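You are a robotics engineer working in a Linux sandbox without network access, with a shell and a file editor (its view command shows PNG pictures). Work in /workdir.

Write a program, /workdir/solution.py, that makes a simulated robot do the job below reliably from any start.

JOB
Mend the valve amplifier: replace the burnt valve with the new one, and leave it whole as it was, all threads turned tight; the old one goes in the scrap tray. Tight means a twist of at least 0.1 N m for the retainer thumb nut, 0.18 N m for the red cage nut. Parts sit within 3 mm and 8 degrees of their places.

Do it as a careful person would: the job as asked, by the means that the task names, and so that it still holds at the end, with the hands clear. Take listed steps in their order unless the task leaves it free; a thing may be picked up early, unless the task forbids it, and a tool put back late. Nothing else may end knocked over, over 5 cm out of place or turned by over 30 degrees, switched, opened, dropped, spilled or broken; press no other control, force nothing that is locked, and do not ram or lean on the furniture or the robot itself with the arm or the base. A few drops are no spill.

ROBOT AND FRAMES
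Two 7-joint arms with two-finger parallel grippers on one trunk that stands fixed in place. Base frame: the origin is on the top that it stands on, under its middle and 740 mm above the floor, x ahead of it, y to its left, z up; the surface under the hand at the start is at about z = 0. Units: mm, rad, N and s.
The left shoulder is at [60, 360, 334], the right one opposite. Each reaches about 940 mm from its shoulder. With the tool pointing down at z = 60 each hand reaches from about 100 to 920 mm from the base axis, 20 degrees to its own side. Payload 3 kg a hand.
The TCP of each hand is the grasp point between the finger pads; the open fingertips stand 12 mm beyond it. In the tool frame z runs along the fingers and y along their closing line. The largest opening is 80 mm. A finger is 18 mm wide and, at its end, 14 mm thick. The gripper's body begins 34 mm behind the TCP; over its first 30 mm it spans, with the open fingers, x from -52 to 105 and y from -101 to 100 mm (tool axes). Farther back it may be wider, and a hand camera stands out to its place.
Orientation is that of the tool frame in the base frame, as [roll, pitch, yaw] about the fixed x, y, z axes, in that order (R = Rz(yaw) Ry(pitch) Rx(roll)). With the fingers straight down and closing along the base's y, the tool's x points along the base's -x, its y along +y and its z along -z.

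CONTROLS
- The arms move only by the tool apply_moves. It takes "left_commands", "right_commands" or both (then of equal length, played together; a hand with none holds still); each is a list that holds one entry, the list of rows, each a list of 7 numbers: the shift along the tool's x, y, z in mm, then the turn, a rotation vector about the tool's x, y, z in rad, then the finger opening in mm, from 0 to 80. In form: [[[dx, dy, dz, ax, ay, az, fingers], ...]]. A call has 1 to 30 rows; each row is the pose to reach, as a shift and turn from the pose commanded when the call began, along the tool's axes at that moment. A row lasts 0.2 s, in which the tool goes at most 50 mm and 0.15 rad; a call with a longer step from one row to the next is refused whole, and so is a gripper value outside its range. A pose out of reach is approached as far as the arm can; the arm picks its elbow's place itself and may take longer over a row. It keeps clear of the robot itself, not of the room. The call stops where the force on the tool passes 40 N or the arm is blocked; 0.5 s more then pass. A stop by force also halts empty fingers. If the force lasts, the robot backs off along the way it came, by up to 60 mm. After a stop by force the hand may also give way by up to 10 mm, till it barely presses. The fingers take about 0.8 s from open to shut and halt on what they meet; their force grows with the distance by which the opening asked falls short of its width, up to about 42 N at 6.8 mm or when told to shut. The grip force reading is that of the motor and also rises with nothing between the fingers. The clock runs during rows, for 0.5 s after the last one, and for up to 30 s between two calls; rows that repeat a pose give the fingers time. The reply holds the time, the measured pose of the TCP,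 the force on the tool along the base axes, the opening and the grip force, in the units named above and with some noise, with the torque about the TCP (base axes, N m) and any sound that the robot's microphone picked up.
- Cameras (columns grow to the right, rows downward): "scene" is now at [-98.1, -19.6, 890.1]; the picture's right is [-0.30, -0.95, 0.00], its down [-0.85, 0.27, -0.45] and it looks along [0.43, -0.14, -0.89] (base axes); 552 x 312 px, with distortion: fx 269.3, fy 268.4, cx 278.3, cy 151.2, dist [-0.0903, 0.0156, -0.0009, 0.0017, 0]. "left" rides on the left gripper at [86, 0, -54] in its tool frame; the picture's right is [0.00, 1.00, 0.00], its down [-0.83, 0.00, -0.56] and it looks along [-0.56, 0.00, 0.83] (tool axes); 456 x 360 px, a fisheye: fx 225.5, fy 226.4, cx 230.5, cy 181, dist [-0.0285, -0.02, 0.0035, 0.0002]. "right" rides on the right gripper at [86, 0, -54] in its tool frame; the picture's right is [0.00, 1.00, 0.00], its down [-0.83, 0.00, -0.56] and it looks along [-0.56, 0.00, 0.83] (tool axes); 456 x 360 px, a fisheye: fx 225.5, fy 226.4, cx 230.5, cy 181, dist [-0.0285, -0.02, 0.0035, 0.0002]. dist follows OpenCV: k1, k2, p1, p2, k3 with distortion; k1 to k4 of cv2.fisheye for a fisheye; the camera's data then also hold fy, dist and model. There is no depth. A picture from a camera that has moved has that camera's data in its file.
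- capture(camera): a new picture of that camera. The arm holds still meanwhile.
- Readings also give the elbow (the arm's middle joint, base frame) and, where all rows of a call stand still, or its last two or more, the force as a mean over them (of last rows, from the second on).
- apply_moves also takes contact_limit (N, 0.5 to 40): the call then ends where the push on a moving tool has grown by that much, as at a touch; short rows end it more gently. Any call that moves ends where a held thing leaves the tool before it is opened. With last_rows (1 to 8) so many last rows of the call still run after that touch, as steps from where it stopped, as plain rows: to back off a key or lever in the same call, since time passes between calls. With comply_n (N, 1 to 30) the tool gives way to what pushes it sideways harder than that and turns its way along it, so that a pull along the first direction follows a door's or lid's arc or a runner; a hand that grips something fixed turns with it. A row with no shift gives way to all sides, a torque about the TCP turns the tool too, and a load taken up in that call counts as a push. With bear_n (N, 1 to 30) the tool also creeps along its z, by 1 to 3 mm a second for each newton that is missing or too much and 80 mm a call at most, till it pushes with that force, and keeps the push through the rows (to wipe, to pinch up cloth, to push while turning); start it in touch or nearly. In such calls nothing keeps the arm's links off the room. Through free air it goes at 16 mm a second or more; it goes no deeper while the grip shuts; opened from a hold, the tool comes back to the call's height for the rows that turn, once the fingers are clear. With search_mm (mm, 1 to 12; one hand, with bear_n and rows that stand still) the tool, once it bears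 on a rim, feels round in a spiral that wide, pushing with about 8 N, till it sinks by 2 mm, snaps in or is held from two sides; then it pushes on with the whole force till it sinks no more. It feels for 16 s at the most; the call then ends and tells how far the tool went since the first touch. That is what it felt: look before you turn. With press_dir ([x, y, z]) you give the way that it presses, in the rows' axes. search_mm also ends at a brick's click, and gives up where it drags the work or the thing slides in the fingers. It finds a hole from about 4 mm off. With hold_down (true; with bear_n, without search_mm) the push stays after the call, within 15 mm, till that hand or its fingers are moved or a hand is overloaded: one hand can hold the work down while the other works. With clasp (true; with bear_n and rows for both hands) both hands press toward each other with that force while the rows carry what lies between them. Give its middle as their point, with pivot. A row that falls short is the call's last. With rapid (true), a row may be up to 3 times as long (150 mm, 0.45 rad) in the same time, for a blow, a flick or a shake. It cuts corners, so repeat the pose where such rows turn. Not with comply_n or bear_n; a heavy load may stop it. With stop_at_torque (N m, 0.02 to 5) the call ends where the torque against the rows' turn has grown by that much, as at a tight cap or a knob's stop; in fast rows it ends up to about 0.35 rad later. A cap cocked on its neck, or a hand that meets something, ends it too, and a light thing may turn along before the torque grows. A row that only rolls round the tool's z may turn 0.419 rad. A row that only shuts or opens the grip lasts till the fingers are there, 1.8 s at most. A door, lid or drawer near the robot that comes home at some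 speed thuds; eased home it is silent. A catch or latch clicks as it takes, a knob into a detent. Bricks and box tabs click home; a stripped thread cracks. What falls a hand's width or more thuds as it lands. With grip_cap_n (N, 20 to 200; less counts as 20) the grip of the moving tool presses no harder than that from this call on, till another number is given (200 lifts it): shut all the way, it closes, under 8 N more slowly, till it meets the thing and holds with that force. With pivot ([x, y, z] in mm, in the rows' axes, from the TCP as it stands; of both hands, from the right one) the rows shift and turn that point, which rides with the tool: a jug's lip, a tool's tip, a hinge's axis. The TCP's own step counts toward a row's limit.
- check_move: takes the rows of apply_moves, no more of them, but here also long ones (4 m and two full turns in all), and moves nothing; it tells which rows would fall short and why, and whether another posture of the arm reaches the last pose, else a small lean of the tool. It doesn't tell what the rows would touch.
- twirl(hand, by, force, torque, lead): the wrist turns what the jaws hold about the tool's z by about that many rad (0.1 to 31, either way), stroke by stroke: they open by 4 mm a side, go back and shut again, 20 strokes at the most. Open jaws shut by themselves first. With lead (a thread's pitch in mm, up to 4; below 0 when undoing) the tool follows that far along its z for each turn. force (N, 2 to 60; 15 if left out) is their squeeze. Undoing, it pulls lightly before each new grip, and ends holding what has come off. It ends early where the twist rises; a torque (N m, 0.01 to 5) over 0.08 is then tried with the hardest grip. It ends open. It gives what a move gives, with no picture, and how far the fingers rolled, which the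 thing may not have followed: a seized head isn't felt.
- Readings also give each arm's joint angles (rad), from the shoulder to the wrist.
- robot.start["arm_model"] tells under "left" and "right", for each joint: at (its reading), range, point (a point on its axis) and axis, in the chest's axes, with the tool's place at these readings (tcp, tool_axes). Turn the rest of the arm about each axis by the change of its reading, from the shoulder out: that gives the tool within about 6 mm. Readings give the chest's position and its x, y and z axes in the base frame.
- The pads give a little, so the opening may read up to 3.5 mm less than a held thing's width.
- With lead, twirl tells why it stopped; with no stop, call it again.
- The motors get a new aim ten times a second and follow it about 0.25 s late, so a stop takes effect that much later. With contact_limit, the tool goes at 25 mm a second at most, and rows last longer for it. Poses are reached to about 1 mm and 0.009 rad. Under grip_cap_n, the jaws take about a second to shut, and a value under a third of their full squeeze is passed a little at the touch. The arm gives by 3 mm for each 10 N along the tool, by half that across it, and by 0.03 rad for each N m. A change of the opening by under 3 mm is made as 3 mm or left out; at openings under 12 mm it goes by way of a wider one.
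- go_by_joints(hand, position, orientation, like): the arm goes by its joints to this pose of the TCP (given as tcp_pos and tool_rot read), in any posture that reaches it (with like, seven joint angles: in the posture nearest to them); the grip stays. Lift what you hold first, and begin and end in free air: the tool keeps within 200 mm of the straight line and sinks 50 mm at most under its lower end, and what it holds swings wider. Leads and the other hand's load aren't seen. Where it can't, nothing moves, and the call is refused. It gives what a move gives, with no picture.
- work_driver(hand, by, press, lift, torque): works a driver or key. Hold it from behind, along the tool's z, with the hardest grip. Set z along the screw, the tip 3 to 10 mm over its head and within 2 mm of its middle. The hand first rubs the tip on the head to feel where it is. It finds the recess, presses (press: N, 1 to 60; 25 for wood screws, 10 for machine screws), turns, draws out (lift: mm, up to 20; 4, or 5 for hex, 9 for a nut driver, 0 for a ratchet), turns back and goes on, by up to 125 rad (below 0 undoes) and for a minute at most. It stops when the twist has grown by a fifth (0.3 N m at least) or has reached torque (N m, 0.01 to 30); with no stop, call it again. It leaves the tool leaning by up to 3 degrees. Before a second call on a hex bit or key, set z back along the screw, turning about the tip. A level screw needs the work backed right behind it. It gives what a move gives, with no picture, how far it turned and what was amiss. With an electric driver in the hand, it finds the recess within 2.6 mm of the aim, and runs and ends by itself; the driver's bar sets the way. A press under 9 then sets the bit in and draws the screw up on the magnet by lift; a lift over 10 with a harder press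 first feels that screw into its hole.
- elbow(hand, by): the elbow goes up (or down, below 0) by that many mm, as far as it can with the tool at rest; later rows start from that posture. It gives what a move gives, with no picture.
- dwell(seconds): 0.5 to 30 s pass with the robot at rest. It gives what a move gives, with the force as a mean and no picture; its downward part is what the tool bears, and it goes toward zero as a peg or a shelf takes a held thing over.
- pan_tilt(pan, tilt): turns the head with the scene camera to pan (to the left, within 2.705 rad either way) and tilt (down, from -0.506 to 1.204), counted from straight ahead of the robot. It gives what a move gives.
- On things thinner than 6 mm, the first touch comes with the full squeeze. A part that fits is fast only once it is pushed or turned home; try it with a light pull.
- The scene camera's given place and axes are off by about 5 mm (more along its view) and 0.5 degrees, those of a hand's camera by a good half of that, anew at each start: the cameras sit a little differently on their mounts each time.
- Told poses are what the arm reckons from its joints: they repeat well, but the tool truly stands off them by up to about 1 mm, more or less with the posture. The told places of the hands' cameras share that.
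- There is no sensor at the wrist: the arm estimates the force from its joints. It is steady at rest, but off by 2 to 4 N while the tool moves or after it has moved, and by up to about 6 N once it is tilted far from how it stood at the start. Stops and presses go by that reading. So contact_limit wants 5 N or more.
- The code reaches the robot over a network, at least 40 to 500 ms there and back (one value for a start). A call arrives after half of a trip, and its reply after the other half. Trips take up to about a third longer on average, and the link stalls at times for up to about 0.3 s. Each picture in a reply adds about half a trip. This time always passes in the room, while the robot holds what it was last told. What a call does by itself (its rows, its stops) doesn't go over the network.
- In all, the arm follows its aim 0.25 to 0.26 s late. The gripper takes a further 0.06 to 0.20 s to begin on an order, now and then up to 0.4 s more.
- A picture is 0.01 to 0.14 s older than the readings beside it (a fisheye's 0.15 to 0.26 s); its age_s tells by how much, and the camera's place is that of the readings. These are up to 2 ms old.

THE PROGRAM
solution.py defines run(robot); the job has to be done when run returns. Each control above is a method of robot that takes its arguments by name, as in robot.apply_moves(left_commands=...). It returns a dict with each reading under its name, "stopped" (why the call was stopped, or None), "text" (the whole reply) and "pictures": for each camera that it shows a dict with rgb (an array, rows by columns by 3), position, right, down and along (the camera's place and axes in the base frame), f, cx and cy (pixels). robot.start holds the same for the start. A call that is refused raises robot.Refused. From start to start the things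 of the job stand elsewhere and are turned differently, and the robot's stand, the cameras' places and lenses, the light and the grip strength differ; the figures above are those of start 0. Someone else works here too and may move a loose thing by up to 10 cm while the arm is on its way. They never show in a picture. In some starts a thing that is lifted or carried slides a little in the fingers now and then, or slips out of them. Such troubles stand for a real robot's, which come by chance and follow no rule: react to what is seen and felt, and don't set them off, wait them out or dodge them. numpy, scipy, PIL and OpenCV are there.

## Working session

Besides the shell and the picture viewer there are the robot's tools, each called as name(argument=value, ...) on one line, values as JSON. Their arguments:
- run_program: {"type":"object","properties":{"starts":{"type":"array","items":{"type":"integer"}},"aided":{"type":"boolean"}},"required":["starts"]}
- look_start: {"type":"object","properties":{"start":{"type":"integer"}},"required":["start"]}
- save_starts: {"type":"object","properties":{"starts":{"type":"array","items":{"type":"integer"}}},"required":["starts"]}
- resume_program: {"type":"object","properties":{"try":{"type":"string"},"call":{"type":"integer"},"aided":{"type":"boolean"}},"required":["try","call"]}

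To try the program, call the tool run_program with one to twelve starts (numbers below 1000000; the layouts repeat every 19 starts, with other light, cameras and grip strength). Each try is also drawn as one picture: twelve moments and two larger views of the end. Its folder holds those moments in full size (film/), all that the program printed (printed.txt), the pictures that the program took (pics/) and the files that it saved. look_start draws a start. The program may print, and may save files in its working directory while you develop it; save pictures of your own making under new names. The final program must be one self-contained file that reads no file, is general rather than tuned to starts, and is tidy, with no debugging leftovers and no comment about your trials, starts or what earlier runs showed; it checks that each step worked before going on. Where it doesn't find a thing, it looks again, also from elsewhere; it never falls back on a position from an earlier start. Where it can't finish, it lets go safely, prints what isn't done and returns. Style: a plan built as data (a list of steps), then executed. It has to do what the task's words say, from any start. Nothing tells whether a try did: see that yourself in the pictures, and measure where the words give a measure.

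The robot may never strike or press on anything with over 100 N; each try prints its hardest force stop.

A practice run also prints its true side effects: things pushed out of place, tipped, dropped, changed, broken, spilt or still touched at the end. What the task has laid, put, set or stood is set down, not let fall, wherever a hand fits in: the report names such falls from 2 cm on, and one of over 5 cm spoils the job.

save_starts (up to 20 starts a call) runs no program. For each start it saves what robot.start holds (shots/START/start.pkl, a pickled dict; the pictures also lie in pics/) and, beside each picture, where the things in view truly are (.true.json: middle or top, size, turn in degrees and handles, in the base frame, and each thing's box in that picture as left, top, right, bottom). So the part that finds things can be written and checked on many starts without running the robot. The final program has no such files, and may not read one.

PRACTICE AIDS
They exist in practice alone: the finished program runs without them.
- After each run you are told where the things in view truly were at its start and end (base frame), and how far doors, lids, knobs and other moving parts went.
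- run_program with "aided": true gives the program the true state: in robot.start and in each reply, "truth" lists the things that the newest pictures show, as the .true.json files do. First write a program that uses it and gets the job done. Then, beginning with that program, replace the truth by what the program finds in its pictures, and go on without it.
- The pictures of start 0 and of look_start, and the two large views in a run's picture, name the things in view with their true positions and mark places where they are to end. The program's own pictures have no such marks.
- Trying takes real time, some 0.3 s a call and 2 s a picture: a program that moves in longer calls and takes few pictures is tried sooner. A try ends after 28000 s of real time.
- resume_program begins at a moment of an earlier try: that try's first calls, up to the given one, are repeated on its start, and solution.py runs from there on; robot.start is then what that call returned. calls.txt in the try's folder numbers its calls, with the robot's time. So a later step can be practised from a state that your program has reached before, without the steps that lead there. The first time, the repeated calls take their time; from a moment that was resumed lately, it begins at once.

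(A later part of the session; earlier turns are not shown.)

```bash
cd /workdir; wc -l src/*; cat dev/mk.sh; cat src/a_core.py
```

```text
  287 src/a_core.py
  181 src/b_vis.py
   61 src/c_room.py
  384 src/d_things.py
  269 src/e_bench.py
  466 src/f_job.py
 1648 total
#!/bin/bash
cd /workdir; cat src/[a-f]_*.py "$@" > solution.py; python3 -m py_compile solution.py && wc -l solution.py; python3 -m pyflakes solution.py 2>/dev/null | head
"""Replace the burnt valve of the amplifier with the new one and put everything else back.

The left hand does the work, guided by its own camera. The right hand holds the new valve
while the left one changes its grip. Lengths are in mm, angles in rad, in the base frame.
"""
import functools
import itertools
import math
from dataclasses import dataclass

import cv2
import numpy as np
from scipy.optimize import least_squares, minimize
from scipy.spatial.transform import Rotation

rad = math.radians
TURN = 2 * math.pi
UP = np.array([0.0, 0.0, 1.0])
TOOL_DOWN = np.diag([-1.0, 1.0, -1.0])
SHOULDERS = {"left": np.array([60.0, 360.0, 334.0]), "right": np.array([60.0, -360.0, 334.0])}
CAMERA = np.array([86.0, 0.0, -54.0])       # a hand's camera in its tool frame
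TIP = 12.0                                  # the fingertips stand this far beyond the TCP
HARDEST = 200                               # the grip cap that leaves the full squeeze


class Trouble(Exception):
    """A step did not work out."""


class Slipped(Trouble):
    """What a hand held has left its fingers."""


# ---------------------------------------------------------------- geometry

def vec(*values):
    return np.array(values, float)


def heading(angle):
    return vec(math.cos(angle), math.sin(angle), 0.0)


def angle_of(direction):
    return math.atan2(direction[1], direction[0])


def wrap(angle, near=0.0):
    return near + (angle - near + math.pi) % TURN - math.pi


def turn(rotation_vector):
    return Rotation.from_rotvec(rotation_vector).as_matrix()


def rotvec(matrix):
    return Rotation.from_matrix(matrix).as_rotvec()


def roll_pitch_yaw(axes):
    yaw = angle_of(axes[:, 0])
    rest = turn(-UP * yaw) @ axes
    return [math.atan2(-rest[1, 2], rest[1, 1]), math.atan2(-rest[2, 0], rest[0, 0]), yaw]


def level(point, z):
    return vec(point[0], point[1], z)


def apart(points, point):
    """Distance as seen from above."""
    return np.linalg.norm(points[..., :2] - point[:2], axis=-1)


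def off_line(points, start, end):
    """Distance, as seen from above, from the stretch between two points."""
    way, offsets = (end - start)[:2], points[..., :2] - start[:2]
    share = np.clip(offsets @ way / (way @ way + 1e-9), 0, 1)
    return np.linalg.norm(offsets - share[..., None] * way, axis=-1)


def pointing_down(yaw, tilt=0.0):
    """Tool axes. At yaw 0 the fingers close along y, the camera toward the robot; tilt lifts the camera."""
    return turn(UP * yaw) @ TOOL_DOWN @ turn(vec(0, tilt, 0))


def swing_and_yaw(axes):
    """Split tool axes into a yaw about the vertical and the swing away from it that follows."""
    across = np.cross(-UP, axes[:, 2])
    size = np.linalg.norm(across)
    swing = across * math.atan2(size, -axes[2, 2]) / (size + 1e-12)
    return swing, angle_of(-turn(swing).T @ axes[:, 0])


def leg(start, start_axes, end, end_axes, step):
    """Poses along a straight line, close enough together to be rows."""
    spin = rotvec(start_axes.T @ end_axes)
    count = max(1, math.ceil(np.linalg.norm(end - start) / step), math.ceil(np.linalg.norm(spin) / 0.145))
    return [(start + share * (end - start), start_axes @ turn(share * spin))
            for share in np.arange(1, count + 1) / count]


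# ---------------------------------------------------------------- hands

class Hand:
    """One arm. It keeps the commanded pose (the aim), as all rows count from there."""

    WRIST = (rad(-186), rad(94))        # the left tool's yaw, counted from the arm's bearing
    CAUGHT = 0.75                       # no roll needs this much torque
    FOLDED = 335.0                      # nearer to its shoulder the hand may meet the robot's body

    def __init__(self, robot, side):
        self.robot, self.side = robot, side
        self.sign = 1 if side == "left" else -1
        self.reply = robot.start
        self.opening = 80.0
        self.carried_width = None
        self.resync()

    def read(self, name):
        return np.array(self.reply[f"{self.side}_{name}"], float)

    @property
    def pos(self):
        return self.read("tcp_pos")

    @property
    def axes(self):
        return Rotation.from_euler("xyz", self.read("tool_rot")).as_matrix()

    @property
    def yaw(self):
        """The commanded yaw, unwrapped as the wrist stands."""
        near = self.bearing(self.aim) + self.sign * self.read("joint angles")[6]
        return wrap(swing_and_yaw(self.aim_axes)[1], near)

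    def resync(self):
        self.aim, self.aim_axes = self.pos, self.axes

    def bearing(self, point):
        return angle_of(point - SHOULDERS[self.side])

    def yaw_range(self, point):
        return sorted(self.bearing(point) + self.sign * end for end in self.WRIST)

    def can_turn_to(self, yaw, point):
        low, high = self.yaw_range(point)
        return low <= wrap(yaw, (low + high) / 2) <= high

    def play(self, rows, **options):
        """Run rows. Returns whether a touch that was asked for ended them."""
        rows = [[float(value) for value in row] for row in rows]
        self.reply = self.robot.apply_moves(**{self.side + "_commands": [rows]}, **options)
        stopped = self.reply["stopped"]
        self.opening = rows[-1][6]
        self.aim = self.aim + self.aim_axes @ rows[-1][:3]
        self.aim_axes = self.aim_axes @ turn(rows[-1][3:6])
        miss = max(np.linalg.norm(self.pos - self.aim), 100 * np.linalg.norm(rotvec(self.axes.T @ self.aim_axes)))
        if stopped or "bear_n" in options or miss > 6:
            self.resync()
        if self.carried_width and ("held thing" in (stopped or "") or not self.holds(self.carried_width)):
            self.carried_width = None
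            raise Slipped(f"the {self.side} hand lost what it held")
        if stopped and not options.keys() & {"contact_limit", "bear_n"}:
            raise Trouble(stopped)
        if not stopped and miss > (6 if "out of reach" in self.reply["text"] else 25) and "bear_n" not in options:
            raise Trouble(f"the {self.side} arm falls short")
        return bool(stopped)

    def row_to(self, position, axes):
        return [*(self.aim_axes.T @ (position - self.aim)), *rotvec(self.aim_axes.T @ axes), self.opening]

    def follow(self, poses, **options):
        """Pass through (position, axes) poses, one to a row."""
        while poses:
            rows = [self.row_to(*pose) for pose in poses[:30]]
            rows = list(itertools.takewhile(lambda row: np.linalg.norm(row[3:6]) < 2.6, rows))
            poses = poses[len(rows):]
            if self.play(rows, **options):
                return True
        return False

    def go(self, position, axes=None, step=30.0, **options):
        axes = self.aim_axes if axes is None else axes
        return self.follow(leg(self.aim, self.aim_axes, position, axes, step), **options)

    def feel(self, position, step=2.5, limit=8):
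        """Creep toward a place. Returns whether the hand met something on the way."""
        return self.go(position, step=step, contact_limit=limit)

    def back_off(self, distance, step=25.0):
        self.go(self.aim - distance * self.aim_axes[:, 2], step=step)

    def route(self, position, axes, floor=lambda *pose: 0.0, bow=0.0):
        """Poses that lead up, across and down. On the way the hand turns as the wrist allows,
        stays above the floor, a function of its pose, and swerves sideways by that share of the distance."""
        way = level(position - self.aim, 0)
        swing, yaw = swing_and_yaw(self.aim_axes)[0], self.yaw
        end_swing, end_yaw = swing_and_yaw(axes)
        end_yaw = wrap(end_yaw, np.mean(self.yaw_range(position)))
        angle, length = abs(end_yaw - yaw) + np.linalg.norm(end_swing - swing), np.linalg.norm(way)
        shares = np.linspace(0, 1, 1 + max(1, math.ceil(length * (1 + abs(bow)) / 36), math.ceil(angle / 0.145)))
        shoulder = level(SHOULDERS[self.side], 0)
        points = self.aim + np.outer(shares, way) + np.outer(bow * np.sin(math.pi * shares), np.cross(UP, way))
        radii = apart(points, shoulder)
        least = np.interp(shares, (0, 0.2, 0.8, 1), np.minimum((radii[0], np.inf, np.inf, radii[-1]), self.FOLDED))
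        points = shoulder + (points - shoulder) * np.maximum(least / radii, 1)[:, None]
        track = [(point, turn(swing + share * (end_swing - swing)) @ pointing_down(yaw + share * (end_yaw - yaw)))
                 for point, share in zip(points, shares)]
        heights = np.maximum([floor(*pose) for pose in track], min(self.aim[2], position[2]))
        heights[[0, -1]] = np.maximum(heights[[0, -1]], (self.aim[2], position[2]))
        heights = (heights - 0.8 * length * np.abs(shares - shares[:, None])).max(axis=1)
        tops = [(level(point, height), turned) for (point, turned), height in zip(track, heights)]
        across = [pose for start, end in zip(tops[:1] + tops, tops + tops[-1:]) for pose in leg(*start, *end, 48)]
        near = level(position, min(heights[-1], position[2] + 36))
        return (leg(self.aim, self.aim_axes, *tops[0], 30) + across
                + leg(*tops[-1], near, axes, 30) + leg(near, axes, position, axes, 12))

    def reaches(self, poses):
        rows = [[float(value) for value in self.row_to(*pose)] for pose in poses[::-3][::-1][-30:]]
        return "fall short" not in self.robot.check_move(**{self.side + "_commands": [rows]})["text"]

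    def travel(self, position, axes, height=0.0):
        self.follow(self.route(position, axes, lambda *pose: height))

    def swing_to(self, position, axes, joints):
        """Go to a pose in the posture nearest to the given joint angles, or else straight there."""
        try:
            self.reply = self.robot.go_by_joints(hand=self.side, position=position.tolist(),
                                                 orientation=roll_pitch_yaw(axes), like=joints)
        except self.robot.Refused:
            self.go(position, axes)
        self.resync()
        if np.linalg.norm(self.pos - position) > 10:
            raise Trouble(f"the {self.side} arm did not reach its posture")

    def settle(self, position, axes):
        """Take up a pose in free air exactly. The arm ignores tiny steps, so it comes from behind."""
        behind = position - 4 * axes[:, 2]
        for _ in range(3):
            self.follow(leg(self.aim, self.aim_axes, behind, axes, 25) + [(behind, axes)] + [(position, axes)] * 2)
            miss = self.pos - position
            if np.linalg.norm(miss) < 0.5:
                return
            self.aim = self.aim + 0.8 * miss
        if np.linalg.norm(miss) > 3:
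            raise Trouble(f"the {self.side} hand cannot take up its pose")

    def holds(self, width):
        return abs(self.read("grip_width") - width) < 4.5

    def fingers(self, opening, **options):
        self.carried_width = None
        self.play([[0, 0, 0, 0, 0, 0, opening]], **options)

    def grip(self, width, squeeze):
        """Shut the fingers. Returns whether they hold something that wide."""
        self.fingers(0, grip_cap_n=squeeze)
        self.carried_width = width if self.holds(width) else None
        return self.carried_width is not None

    def roll_rows(self, yaw, opening, lift=0.0):
        angle = yaw - self.yaw
        return [[0, 0, -lift, 0, 0, -part, opening]
                for part in np.linspace(0, angle, 1 + max(1, math.ceil(abs(angle) / 0.41)))[1:]]

    def roll_to(self, yaw):
        self.play(self.roll_rows(yaw, self.opening), stop_at_torque=self.CAUGHT)

    def wind_back(self, yaw, opening, height):
        """Open, take up the height and roll to a yaw."""
        self.carried_width, lift = None, height - self.aim[2]
        self.play([[0, 0, 0, 0, 0, 0, opening], [0, 0, -lift, 0, 0, 0, opening]]
                  + self.roll_rows(yaw, opening, lift), stop_at_torque=self.CAUGHT)
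        if np.linalg.norm(self.pos - self.aim) > 2.5:
            raise Trouble("the open fingers catch on something")

    def twirl(self, angle, torque, pitch):
        """Turn a nut in with a light grip, and on with the hardest one once it meets its seat.
        Returns whether the twist rose to the torque, and whether the seat was felt at all."""
        self.reply = self.robot.twirl(hand=self.side, by=angle, force=20, torque=torque, lead=pitch)
        self.opening, self.carried_width = float(self.read("grip_width")), None
        self.resync()
        return "torque asked for" in (self.reply["stopped"] or ""), self.reply["strokes"] > 1

    def picture(self):
        return self.robot.capture(camera=self.side)["pictures"][self.side]
```

```bash
cd /workdir; cat src/b_vis.py
```

```text
# ---------------------------------------------------------------- pictures

class View:
    """A picture with its camera. The mount is a small shift and turn of the camera in its own axes."""

    def __init__(self, picture, mount=np.zeros(6)):
        self.picture = picture
        self.rgb = picture["rgb"].astype(np.float32)
        told = np.array([picture["right"], picture["down"], picture["along"]], float).T
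        told = Rotation.from_matrix(told).as_matrix()
        self.eye = np.array(picture["position"], float) + told @ mount[:3]
        self.axes = told @ turn(mount[3:])
        self.focal = vec(picture["f"], picture["fy"])
        self.centre = vec(picture["cx"], picture["cy"])

    def project(self, points):
        """Pixels of points; those outside the lens's field get a pixel outside the picture."""
        seen = (np.asarray(points, float) - self.eye) @ self.axes
        k = self.picture["dist"]
        off_axis = np.hypot(seen[..., 0], seen[..., 1]) + 1e-9
        angle = np.arctan2(off_axis, seen[..., 2])
        if self.picture["model"] == "fisheye":
            bent = angle * np.polyval([k[3], k[2], k[1], k[0], 1], angle ** 2)
        else:
            bent = np.tan(angle) * np.polyval([k[4], k[1], k[0], 1], np.tan(angle) ** 2)
        pixels = seen[..., :2] * (bent / off_axis)[..., None] * self.focal + self.centre
        return np.where((angle < 1.0)[..., None], pixels, -100.0)

    def sees(self, points):
        """Whether points lie within the picture; of a hand's camera, in the part clear of the fingers."""
        height, width = self.rgb.shape[:2]
        pixels = self.project(points)
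        bottom = 0.65 * height if self.picture["model"] == "fisheye" else height
        return ((pixels > 2) & (pixels < vec(width, bottom) - 2)).all(-1)

    def sample(self, points):
        """Colours at a grid of points, black where they are out of sight."""
        pixels = self.project(points).astype(np.float32)
        return np.clip(cv2.remap(self.rgb, pixels[..., 0], pixels[..., 1], cv2.INTER_CUBIC), 0, 255)


class Chart:
    """A view laid flat on the level plane through a point: rows run along y, columns along x."""

    def __init__(self, view, middle, reach, cell):
        self.middle, self.cell, self.half = np.array(middle, float), cell, round(reach / cell)
        steps = np.arange(-self.half, self.half + 1) * cell
        self.points = self.middle + np.stack([*np.meshgrid(steps, steps), np.zeros((steps.size,) * 2)], -1)
        self.rgb = view.sample(self.points)
        self.seen = view.sees(self.points)

    def blur(self, layer, sigma):
        """A mean over the surroundings that leaves out what is out of sight."""
        weight = self.seen.astype(np.float32)
        return blur(layer * weight, sigma / self.cell) / np.maximum(blur(weight, sigma / self.cell), 0.05)

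    def point(self, column, row):
        return self.middle + vec(column - self.half, row - self.half, 0) * self.cell

    def lookup(self, layer, points):
        cells = ((points - self.middle)[..., :2] / self.cell + self.half).astype(np.float32)
        cells = cells.reshape(1, -1, 2) if cells.ndim < 3 else cells
        values = cv2.remap(layer, cells[..., 0], cells[..., 1], cv2.INTER_LINEAR, borderMode=cv2.BORDER_REPLICATE)
        return values.reshape(points.shape[:-1])


def redness(rgb):
    red, green, blue = np.moveaxis(rgb, -1, 0)
    return (red - green - 1.5 * np.abs(green - blue)) / (red + 25)


def yellowness(rgb):
    red, green, blue = np.moveaxis(rgb, -1, 0)
    return (np.minimum(red, 1.35 * green) - blue) / (red + 25)


def blur(image, sigma):
    return cv2.GaussianBlur(image, (0, 0), sigma)


def edge_field(rgb, sigma):
    """Edges as doubled-angle vectors, whose length levels off at 1 for a clear edge."""
    smooth = blur(np.log(rgb + 30), sigma)
    gx, gy = (cv2.Sobel(smooth, cv2.CV_32F, *order) * sigma / 8 for order in ((1, 0), (0, 1)))
    strength = (gx * gx + gy * gy).sum(-1)
    field = np.stack([(gx * gx - gy * gy).sum(-1), (2 * gx * gy).sum(-1)], -1)
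    return field / (np.sqrt(strength + 1e-9) * (np.sqrt(strength) + 0.08))[..., None]


def circle(radius, x=0.0, y=0.0, span=math.pi):
    """An outline: rows of x, y and the direction across the edge, about a millimetre apart."""
    angles = np.linspace(-span, span, max(24, round(2 * span * radius)), endpoint=False)
    return np.column_stack([x + radius * np.cos(angles), y + radius * np.sin(angles), angles])


def lengthwise(start, end, *offsets):
    return np.array([(x, sign * y, math.pi / 2) for x in np.arange(start, end + 0.1)
                     for y in offsets for sign in (-1, 1)])


def crosswise(reach, *places):
    return np.array([(x, y, 0.0) for x in places for y in np.arange(-reach, reach + 0.1)])


def slots(places, direction=0.0):
    """Narrow slots across an outline, at both sides of its middle. A quarter turn stands for their absence."""
    return np.array([(sign * x + edge, y, direction) for x in places for sign in (-1, 1)
                     for edge in (-1.5, 1.5) for y in np.linspace(-14, 14, 6)])


def placed(outline, x, y, yaw):
    """The outline's points in the plane and the doubled-angle vectors of its edges."""
    points = np.column_stack([outline[:, :2], np.zeros(len(outline))]) @ turn(UP * yaw).T + vec(x, y, 0)
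    across = 2 * (outline[:, 2] + yaw)
    return points, np.column_stack([np.cos(across), np.sin(across)])


def extent(outline):
    return np.linalg.norm(outline[:, :2], axis=1).max()


def match_outline(views, outline, around, reach, yaws, cell, likely=lambda charts: 0 * charts[0].rgb[..., 0]):
    """How well a level outline lies on the edges that the views agree on, at best, with its place and yaw.
    The function `likely` gives a bonus for each place."""
    size = extent(outline)
    charts = [Chart(view, around, reach + size + 4 * cell, cell) for view in views]
    chart, bonus = charts[0], likely(charts).astype(np.float32)
    field = np.mean([edge_field(chart.rgb, 1.5) for chart in charts], axis=0)
    half = math.ceil(size / cell) + 1
    best = (-np.inf, None)
    for yaw in yaws:
        points, edges = placed(outline, 0, 0, yaw)
        xs, ys = (np.round(points[:, :2] / cell).astype(int) + half).T
        stamp = np.zeros((2 * half + 1, 2 * half + 1, 2), np.float32)
        np.add.at(stamp, (ys, xs), edges / len(edges))
        scores = cv2.matchTemplate(field, stamp, cv2.TM_CCORR) + bonus[half:-half, half:-half]
        _, score, _, (column, row) = cv2.minMaxLoc(scores)
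        if score > best[0]:
            best = score, vec(*chart.point(column + half, row + half)[:2], yaw * size)
    layers = cv2.split(field)

    def misfit(pose):
        points, edges = placed(outline, pose[0], pose[1], pose[2] / size)
        return -np.mean(sum(chart.lookup(layer, points) * edge for layer, edge in zip(layers, edges.T)))

    fit = minimize(misfit, best[1], method="Nelder-Mead",
                   options={"initial_simplex": best[1] + cell * np.eye(4, 3), "xatol": 0.03})
    return chart.lookup(bonus, best[1][None])[0] - fit.fun, level(fit.x, around[2]), fit.x[2] / size


def peaks(chart, response, spacing, count):
    """The points of a chart's highest peaks, the highest first."""
    size = 2 * round(spacing / chart.cell) + 1
    tops = response == cv2.dilate(response, np.ones((size, size), np.uint8))
    return chart.points[tops][np.argsort(-response[tops])[:count]]


def blobs(chart, mask):
    """The points of each connected patch of a mask, the largest first."""
    count, labels = cv2.connectedComponents(mask.astype(np.uint8))
    sizes = np.bincount(labels.ravel())
    return [chart.points[labels == label] for label in sorted(range(1, count), key=lambda n: -sizes[n])[:12]]


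def fit_disc(view, guess, radius, colour):
    """The middle of a round top, from its far rim, where its colour gives way to the background."""
    middle, radii = np.array(guess, float), np.linspace(radius - 3.5, radius + 3.5, 36)
    for _ in range(4):
        angles = angle_of(middle - view.eye) + np.linspace(-1.6, 1.6, 48)
        spokes = np.column_stack([np.cos(angles), np.sin(angles), 0 * angles])
        tint = view.sample(middle + spokes[:, None] * radii[None, :, None]) @ colour
        inside, outside = tint[:, :6].mean(1, keepdims=True), tint[:, -6:].mean(1, keepdims=True)
        share = np.clip((tint - outside) / np.maximum(inside - outside, 5), 0, 1).mean(1)
        rim = (middle + spokes * (radii[0] + 7 * share)[:, None])[:, :2]
        fit = least_squares(lambda xy: np.linalg.norm(rim - xy, axis=1) - radius, middle[:2],
                            loss="cauchy", f_scale=0.25)
        middle = level(fit.x, middle[2])
    sound = (np.abs(fit.fun) < 0.7) & (inside - outside > 12).ravel()
    return middle, sound.mean()
```

```bash
cd /workdir; cat src/c_room.py src/d_things.py
```

```text
# ---------------------------------------------------------------- room for the hand

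def solid(x_range, y_range, top):
    """Points on the sides and the top of a block that stands on the table."""
    xs, ys = (np.linspace(*span, 2 + int((span[1] - span[0]) / 8)) for span in (x_range, y_range))
    points = np.stack(np.meshgrid(xs, ys, np.linspace(2, top, 2 + int(top / 12))), -1).reshape(-1, 3)
    return points[np.isin(points[:, 0], x_range) | np.isin(points[:, 1], y_range) | (points[:, 2] == top)]


def columns(points, top, lean=np.zeros(3)):
    """Points on upright or leaning lines that rise from the table at the given places."""
    heights = np.linspace(2, top, 2 + int(top / 15))
    return (points * vec(1, 1, 0) + heights[:, None, None] * (UP + lean)).reshape(-1, 3)


def hand_blocks(opening):
    """The hand in its own axes: x from, x to, |y| from, |y| to, and how far along z each part reaches."""
    half = opening / 2
    return np.array([(-10.5, 10.5, half, half + 14, TIP), (-10.5, 10.5, half, half + 20, -8),
                     (-12, 12, half, half + 26, -15), (-21, 21, 0, 102, -34), (-52, 0, 0, 22, -38),
                     (72, 115, 0, 16, -45), (0, 72, 0, 16, -58), (-50, 50, 0, 50, -105),
                     (-30, 30, 0, 92, -108), (-70, 70, 0, 70, -200), (-70, 70, 0, 70, -340)])


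def plate(x_from, x_to, y_from, y_to, z):
    """Points on a rectangle across the tool's z and on its mirror image."""
    xs, ys = (np.linspace(low, high, 2 + int((high - low) / 30)) for low, high in ((x_from, x_to), (y_from, y_to)))
    return np.array([(x, sign * y, z) for x in xs for y in ys for sign in (1, -1)])


def hand_points(opening):
    return np.vstack([plate(*block) for block in hand_blocks(opening)])


def clearance(position, axes, opening, obstacles):
    """The least gap between the obstacles' points and the hand on its way in along the fingers."""
    x, y, z = ((obstacles - position) @ axes).T
    y, blocks = np.abs(y), hand_blocks(opening)[:, :, None]
    gaps = np.stack([np.maximum(blocks[:, 0] - x, x - blocks[:, 1]),
                     np.maximum(blocks[:, 2] - y, y - blocks[:, 3]), z - blocks[:, 4]])
    return np.linalg.norm(np.maximum(gaps, 0), axis=0).min(initial=50.0)


class Terrain:
    """The heights of what stands on the table, on a grid of centimetres and widened by three of them."""

    def __init__(self, points):
        heights = np.full((240, 240), 30, np.float32)
        np.maximum.at(heights, self.cells(points), points[:, 2])
        self.heights = cv2.dilate(heights, cv2.getStructuringElement(cv2.MORPH_ELLIPSE, (7, 7)))

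    @staticmethod
    def cells(points):
        return tuple(np.clip(np.round(points[:, :2] / 10).astype(int) + 120, 0, 239).T)

    def floor(self, shape, position, axes):
        """The least height of the TCP at which a shape that rides with the tool passes well above it all."""
        offsets = shape @ axes.T
        return (self.heights[self.cells(position + offsets)] - offsets[:, 2]).max() + 18


# ---------------------------------------------------------------- the things of the job

# The amplifier's frame: under the post, x toward its back, y to its left.
CHASSIS = np.vstack([solid(*block) for block in (
    ((-43, 130), (-126, 121), 52), ((-57, -43), (-6, 16), 44), ((-57, -43), (49, 71), 44),      # box, knobs
    ((-4, 4), (-4, 4), 174), ((-4, 4), (-38, -30), 152), ((-4, 4), (-100, -92), 152),           # post, studs
    ((-12, 12), (28, 90), 110), ((66, 124), (-88, -27), 104), ((66, 126), (27, 103), 112))])    # cans, coils
CLOSED_CAGE = solid((-28, 28), (-113, 113), 162)
SOCKET, SOCKET_TOP, SOCKET_GRIP = -65.0, 54.0, 122.0

# A valve, along its axis from the tips of its pins.
VALVE_MIDDLE, BASE_GRIP, TOP_GRIP = 42.5, 22.0, 69.0
GLASS, BASE, RIB = 28.0, 31.5, 17.0


@dataclass
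class Aspect:
    """One of the ways in which a loose thing can lie, as it looks from above."""

    outline: np.ndarray
    height: float           # of the outline over the ground
    middle: float           # the height at which the fingers take it
    span: float             # the yaws up to this one look different
    tipped: bool = False


@dataclass
class Sighting:
    score: float
    position: np.ndarray
    yaw: float
    aspect: Aspect

    @property
    def ground(self):
        return self.position[2] - self.aspect.height


@dataclass(eq=False)
class Part:
    """A piece that comes off the amplifier and goes back. Heights are those of the TCP that holds it."""

    name: str
    seat: float             # its place, to the left of the post
    seated: float           # the height there
    standing: float         # the height when it stands on the table
    top: float              # its top, counted from the TCP
    size: tuple             # its length and the width that the fingers take
    gap: float              # the opening that passes it
    parking: tuple          # a handy place on the table, in the amplifier's frame, and the hand's yaw there
    aspects: list           # upright first
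    least_score: float

    def __post_init__(self):
        self.lying = None   # (its top, the yaw of a hand that takes it) while it is off the amplifier

    @property
    def height(self):
        return self.standing + self.top

    @property
    def underside(self):
        return plate(-self.size[0] / 2, self.size[0] / 2, 0, self.size[1] / 2, self.standing)

    def body(self, top, yaw):
        length, width = vec(*self.size) / 2
        return solid((-length, length), (-width, width), top[2]) @ turn(UP * yaw).T + level(top, 0)


class Cover(Part):
    def cue(self, chart):
        return np.zeros(chart.seen.shape)

    def sightings(self, view, around, reach, yaw, doubt):
        yaws = yaw + np.linspace(-doubt, doubt, 1 + 2 * math.ceil(doubt / rad(2)))
        score, position, yaw = match_outline([view], self.aspects[0].outline, around, reach, yaws, 0.6)
        return [(position, yaw)] if score > self.least_score else []

    def hand_yaws(self, yaw):
        return [yaw, yaw + math.pi]


@dataclass(eq=False)
class Nut(Part):
    radius: float
    tint: object            # a function that tells how much a colour is like the nut's
    colour: np.ndarray
    pitch: float
    tight: float            # the twist that is asked for
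    lowest: float = 0.0     # the height that keeps the turning fingers off what lies below
    sweep: tuple = None     # the hand's yaws that keep them off the post

    def __post_init__(self):
        super().__post_init__()
        self.undone = 0.0   # how far it has been turned out

    @property
    def on_thread(self):
        return self.seated + self.pitch * max(0, self.undone) / TURN

    def spots(self, chart):
        """How much of the nut's colour each place has, and how much more than its surroundings."""
        tint = self.tint(chart.rgb)
        core = blur(tint, 0.5 * self.radius / chart.cell)
        return core, core - blur(tint, 1.5 * self.radius / chart.cell)

    def cue(self, chart):
        core, spots = self.spots(chart)
        return np.clip(np.minimum(2 * spots, core), -0.2, 0.25)

    def sightings(self, view, around, reach, yaw=0.0, doubt=None):
        chart = Chart(view, around, reach + 2 * self.radius, 0.6 if reach < 40 else 1.2)
        (core, spots), found = self.spots(chart), []
        for guess in peaks(chart, spots, self.radius, 5):
            if apart(guess, around) < reach + self.radius and chart.lookup(core, guess[None])[0] > 0.15:
                side_in_view = self.height * level(guess - view.eye, 0) / (view.eye - guess)[2]
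                middle, sound = fit_disc(view, guess + 0.4 * side_in_view, self.radius, self.colour)
                if sound > 0.6:
                    found.append((middle, yaw))
        return sorted(found, key=lambda sighting: apart(sighting[0], around))

    def hand_yaws(self, yaw):
        return [yaw + rad(angle) for angle in (0, 30, -30, 60, -60, 90, -90, 180)]


@dataclass(eq=False)
class Valve:
    name: str
    lying: tuple = None     # (its middle, the heading from pins to top) while it is loose

    size, height, least_score = (85, 32), 15.0, 0.36
    aspects = [Aspect(np.vstack([lengthwise(-29, -8, 16, 16), lengthwise(-4, 28, 14.5), lengthwise(-41, -33, 2, 5, 8),
                                 crosswise(14, -30, -4, 28), circle(14.5, 28, span=1.5)]), height, height, TURN)]

    def cue(self, chart):
        grey = np.log(chart.rgb.mean(-1) + 20)
        return 0.3 * np.clip(chart.blur(grey, 45) - chart.blur(grey, 12), -0.3, 0.3)

    def frame(self):
        """The tips of its pins as it lies, and its axes: along it, across it and down."""
        middle, angle = self.lying
        axes = lying_axes(angle) @ turn(vec(0, -0.04, 0))
        return middle - VALVE_MIDDLE * axes[:, 0], axes


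def lying_axes(yaw):
    return turn(UP * yaw) @ np.diag([1.0, -1.0, -1.0])


@dataclass
class SideGrip:
    """A way to take a lying thing: that far along it, the TCP that far short of its axis."""

    along: float
    side: int               # 1: the camera toward the thing's top
    pitch: float = 0.0      # the fingers slant toward its foot
    lean: float = 0.0       # the hand leans round its axis
    short: float = 0.0
    gap: float = 36.0       # the opening on the way in
    spin: float = 0.0       # a round thing can be taken from any side

    def pose(self, origin, axes):
        axes = axes @ turn(UP * self.spin) @ turn(vec(self.lean, 0, 0))
        return (origin + axes @ vec(self.along, 0, -self.short),
                axes @ turn(vec(0, -self.pitch, 0)) @ np.diag([self.side, self.side, 1]))

    @property
    def chord(self):
        """A valve's width where the fingertips end."""
        radius = (GLASS if self.along > VALVE_MIDDLE else BASE) / 2
        above_axis = self.short - TIP * math.cos(self.pitch) - 6 * abs(math.sin(self.pitch))
        return 2 * math.sqrt(radius ** 2 - max(0, above_axis) ** 2)

    @property
    def rights(self):
        """Whether the hand can turn a small thing from this grip by nearly a quarter turn, and still set it down."""
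        return self.pitch > rad(15 if self.side == 1 else 45)


def fitting(grips, frame, ground, obstacles, least_gap):
    """Those of the grips that leave the hand room, raised off the ground as needed, the handiest first."""
    obstacles, rated = obstacles[obstacles[:, 2] > ground + 4], []
    obstacles = obstacles[apart(obstacles, frame[0]) < 320]
    for grip in grips:
        position, axes = grip.pose(*frame)
        most, lowest = max(9, grip.short), position[2] + (hand_points(grip.gap) @ axes[2]).min()
        grip.short += max(0, ground + 1.5 - lowest) / math.cos(grip.lean)
        if grip.short <= most:
            gap = clearance(*grip.pose(*frame), grip.gap, obstacles)
            awkward = 6 * abs(grip.lean) + 3 * abs(grip.pitch) + 0.02 * abs(grip.along - grips[0].along)
            if gap >= least_gap:
                rated.append((min(gap, 8) - awkward - 0.3 * grip.short, grip))
    return [grip for _, grip in sorted(rated, key=lambda pair: -pair[0])]


def valve_grips(valve, obstacles, places, shorts, least_gap):
    grips = [SideGrip(along, side, rad(pitch), rad(lean), short, 36 if along > VALVE_MIDDLE else 40)
             for along, side, pitch, lean, short in itertools.product(
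                 places, (1, -1), (0, 15, -15, 30), (0, 8, -8, 15, -15, 22, -22), shorts)]
    return fitting(grips, valve.frame(), valve.lying[0][2] - valve.height, obstacles, least_gap)


def part_grips(part, seen, frame, obstacles):
    """Grips on a part as it is seen to lie; if it is tipped, first those that can right it."""
    spins, leans = ((0,), (0, 10, -10, 20, -20)) if seen.aspect.span else (range(0, 180, 15), (0,))
    grips = [SideGrip(0, side, rad(pitch), rad(lean), 0, part.gap, rad(spin))
             for side, pitch, lean, spin in itertools.product((-1, 1), (0, 19, -19, 35, -35, 50), leans, spins)]
    grips = fitting(grips, frame, seen.ground, obstacles, 2.5)
    return sorted(grips, key=lambda grip: seen.aspect.tipped and not grip.rights)


def ways_out(valve, pinch, obstacles):
    """Shifts along the table that bring a hemmed-in valve into the open, the best first."""
    pins, axes = valve.frame()
    obstacles = obstacles[obstacles[:, 2] > pins[2] - 11]
    low, rated = obstacles[obstacles[:, 2] < pins[2] + 15], []

    def valve_gap(shift):
        return off_line(low, pins + shift + 14 * axes[:, 0], pins + shift + 71 * axes[:, 0]).min(initial=50)

    for angle, distance in itertools.product(np.arange(0, TURN, rad(22.5)), (25, 45, 70)):
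        shift = distance * heading(valve.lying[1] + angle)
        stages = np.linspace(0, shift, 6)
        gaps = [valve_gap(stage) for stage in stages]
        if min(gaps) > min(gaps[0], 20) - 1 and all(
                clearance(*pinch.pose(pins + stage, axes), pinch.gap, obstacles) > 1 for stage in stages):
            room = max(clearance(*SideGrip(55, side).pose(pins + shift, axes), 36, obstacles)
                       for side in (1, -1))
            rated.append((min(room, 12) + 0.5 * min(gaps[1], 22) - 0.05 * distance, shift))
    return [shift for _, shift in sorted(rated, key=lambda pair: -pair[0])]


def nut_aspects(radius, head, collar, bore, blind):
    """A knurled head on a short collar: upright, on its side and upside down."""
    rim, hole = circle(radius), np.vstack([circle(bore)] * 2)
    flank = np.vstack([lengthwise(-head / 2, head / 2, radius, radius), lengthwise(-head / 2 - 4, -head / 2 - 1, collar),
                       crosswise(radius - 1, head / 2), crosswise(collar - 1, -head / 2 - 4.2),
                       [row for row in crosswise(radius - 1, -head / 2) if abs(row[1]) > collar]])
    return [Aspect(rim if blind else np.vstack([rim, hole]), head + 4.2, head / 2 + 4.2, 0),
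            Aspect(flank, radius, radius, TURN, tipped=True),
            Aspect(np.vstack([rim, hole, circle(collar)]), head, head / 2, 0, tipped=True)]


def make_parts():
    thumb_nut = dict(seated=153.5, standing=18.0, top=-4.5, size=(18, 17), gap=28, least_score=0.45,
                     aspects=nut_aspects(9.1, 9.3, 4.5, 2.2, False), radius=9.1, tint=brassiness,
                     colour=vec(0.5, 0.5, -1), pitch=0.8, tight=0.1, lowest=157.7)
    cage = np.vstack([lengthwise(-110, 110, 27), slots(range(26, 99, 9)), *[crosswise(25, -112, 112)] * 2,
                      *[circle(3.3), slots((17, 107), rad(90))] * 3])
    retainer = np.vstack([lengthwise(-33, 33, 18), crosswise(10, -41, 41), circle(11.6), circle(3, -31), circle(3, 31)])
    parts = [
        Cover("cage", 0, 145.0, 93.0, 16.0, (224, 54), 72, (235, 555, 0), [Aspect(cage, 109, 93, math.pi)], 0.22),
        Cover("retainer", SOCKET, 147.0, 13.0, -10.0, (82, 36), 48, (265, 400, rad(-90)),
              [Aspect(retainer, 3, 8, math.pi)], 0.42),
        Nut("red cage nut", 0, 175.5, 14.8, 2.5, (28, 26.5), 38, (130, 475, rad(-90)),
            nut_aspects(13.45, 13.1, 7, 2.7, True), 0.5, radius=13.45, tint=redness, colour=vec(1, -0.5, -0.5),
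            pitch=1.0, tight=0.18),
        Nut("outer thumb nut", -96, parking=(145, 400, rad(-90)), **thumb_nut),
        Nut("inner thumb nut", -34, parking=(200, 400, rad(-90)), sweep=(rad(-146), rad(-34)), **thumb_nut)]
    return {part.name: part for part in parts}


def brassiness(rgb):
    return yellowness(rgb) - 0.3


def red_spots(view):
    """Places in a wide picture that look like the red nut on top of the dark cage."""
    chart = Chart(view, vec(420, 0, 175), 480, 3.0)
    red, grey = redness(chart.rgb), np.log(chart.rgb.mean(-1) + 20)
    spots = blur(red, 2.5) - blur(np.maximum(red, 0), 8) - 0.15 * (chart.blur(grey, 30) - chart.blur(grey, 150))
    return peaks(chart, np.where(chart.seen & (blur(red, 2) > 0.05), spots, -1).astype(np.float32), 40, 3)


def calibrate(pictures, nut, guess):
    """How the camera truly sits on the hand, and where the nut is, from several views of the nut."""
    mount, top = np.zeros(6), guess
    for _ in range(2):
        sighted = []
        for picture in pictures:
            view = View(picture, mount)
            for middle, _ in nut.sightings(view, top, 20)[:1]:
                mm_per_pixel = np.linalg.norm(middle - view.eye) / picture["f"]
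                sighted.append((picture, view.project(middle), mm_per_pixel))
        if len(sighted) < 4:
            raise Trouble("the red nut is not seen well enough")

        def misfit(x):
            misses = [(View(picture, x[:6]).project(level(x[6:], top[2])) - pixel) * scale
                      for picture, pixel, scale in sighted]
            return np.concatenate([x[:3] / 2.5, x[3:6] / 0.006, np.ravel(misses) / 0.15])

        fit = least_squares(misfit, [*mount, *top[:2]], x_scale=[1, 1, 1, 0.003, 0.003, 0.003, 1, 1],
                            loss="soft_l1", f_scale=2.5)
        mount, top = fit.x[:6], level(fit.x[6:], top[2])
    if np.median(np.abs(fit.fun[6:])) > 3:
        raise Trouble("the views of the red nut disagree")
    return mount, top


def find_tray(view, around, reach):
    """The middle of the yellow tray and the points of its rim."""
    chart = Chart(view, level(around, 30), reach + 90, 2.0)
    for points in blobs(chart, chart.seen & (yellowness(blur(chart.rgb, 1)) > 0.38)):
        middle, sides, _ = box = cv2.minAreaRect(points[:, :2].astype(np.float32))
        if 100 < min(sides) < 135 and 120 < max(sides) < 155 and len(points) * 4 > 0.6 * np.prod(sides):
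            corners = cv2.boxPoints(box)
            rim = np.linspace(corners, np.roll(corners, 1, 0), 18).reshape(-1, 2)
            return level(middle, 4), columns(np.column_stack([rim, np.zeros(len(rim))]), 31)
    return None


def find_loose(thing, views, around, reach, grounds, shunned):
    """The best sighting of a thing that lies in any way on any of the grounds, away from the shunned points."""
    def likely(charts):
        chart = charts[0]
        taken = np.zeros(chart.seen.shape, np.uint8)
        near = shunned[np.abs(shunned[:, 2] - chart.middle[2]) < 12]
        for x, y in np.round((near - chart.middle)[:, :2] / chart.cell + chart.half).astype(int):
            cv2.circle(taken, (int(x), int(y)), round(8 / chart.cell), 1, -1)
        unseen = np.median([~chart.seen for chart in charts], axis=0)
        return np.median([thing.cue(chart) for chart in charts], axis=0) - taken - unseen

    found = []
    for aspect, ground in itertools.product(thing.aspects, grounds):
        size = extent(aspect.outline)
        cell = max(0.4, min(0.7, size / 30)) if reach < 40 else max(1.2, size / 40)
        yaws = np.linspace(0, aspect.span, max(1, round(aspect.span * size / cell / 3)), endpoint=False)
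        found.append(Sighting(*match_outline(views, aspect.outline, level(around, ground + aspect.height),
                                             reach, yaws, cell, likely), aspect))
    return max(found, key=lambda seen: seen.score)


def find_mark(view, foot, reach):
    """The heading of the red rib on an upright valve's base, if it faces the camera within that angle."""
    sideways = np.linspace(-0.98, 0.98, 60)
    facing = angle_of(view.eye - foot)
    ring = RIB * np.array([heading(facing + angle) for angle in np.arcsin(sideways)])
    red = np.median(redness(view.sample(foot + ring + UP * np.arange(17, 31)[:, None, None])), axis=0)
    weight = np.maximum(red - 0.6 * red.max(), 1e-9)
    angle = math.asin(weight @ sideways / weight.sum())
    return facing + angle if red.max() > 0.12 and abs(angle) < reach else None


def against_mat(chart):
    """How much brighter and how much warmer than the mat each cell of a chart is."""
    logs = np.log(blur(chart.rgb, 0.7) + 15)
    bright, warm = logs.mean(-1), logs[..., 0] - logs[..., 2]
    mat = chart.seen & (warm < np.percentile(warm[chart.seen], 45))
    return bright - np.median(bright[mat]), warm - np.median(warm[mat])


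def wooden_things(view, around):
    """Points on the blocks and boards that lie round a place. Things may stand on a board."""
    chart = Chart(view, level(around, 20), 170, 1.5)
    _, warm = against_mat(chart)
    wood = cv2.morphologyEx((chart.seen & (warm > 0.2)).astype(np.uint8), cv2.MORPH_OPEN, np.ones((7, 7), np.uint8))
    rim = (wood > cv2.erode(wood, np.ones((3, 3), np.uint8))) & (np.indices(wood.shape).sum(0) % 2 == 0)
    sparse = (np.indices(wood.shape) % 6 == 0).all(0)
    boards = np.zeros_like(wood)
    for contour in cv2.findContours(wood, cv2.RETR_EXTERNAL, cv2.CHAIN_APPROX_SIMPLE)[0]:
        if max(cv2.minAreaRect(contour)[1]) * chart.cell > 130:
            cv2.fillConvexPoly(boards, cv2.convexHull(contour), 1)
    laden = cv2.erode(boards, cv2.getStructuringElement(cv2.MORPH_ELLIPSE, (25, 25))) > 0
    return np.vstack([columns(chart.points[rim | (wood > 0) & sparse], 21), columns(chart.points[laden & sparse], 49)])


def pale_things(view, around):
    """Places on the table where something pale stands, such as a leaflet."""
    chart = Chart(view, level(around, 0), 330, 3.0)
    bright, warm = against_mat(chart)
    pale = (chart.seen & (bright + 2 * np.minimum(warm, 0.08) > 0.42) & (warm < 0.3)).astype(np.uint8)
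    pale = cv2.morphologyEx(pale, cv2.MORPH_OPEN, np.ones((3, 3), np.uint8))
    return chart.points[(pale > 0) & (np.indices(pale.shape) % 4 == 0).all(0)]


def free_room(view, around):
    """A chart of the table, and on it the distance to the nearest place that is not bare mat, lit or shaded."""
    chart = Chart(view, level(around, 0), 260, 2.5)
    bright, warm = against_mat(chart)
    plain = chart.seen & (-1.1 < bright) & (bright < 0.45) & (np.abs(warm) < 0.2)
    return chart, cv2.distanceTransform(plain.astype(np.uint8), cv2.DIST_L2, 3) * chart.cell
```

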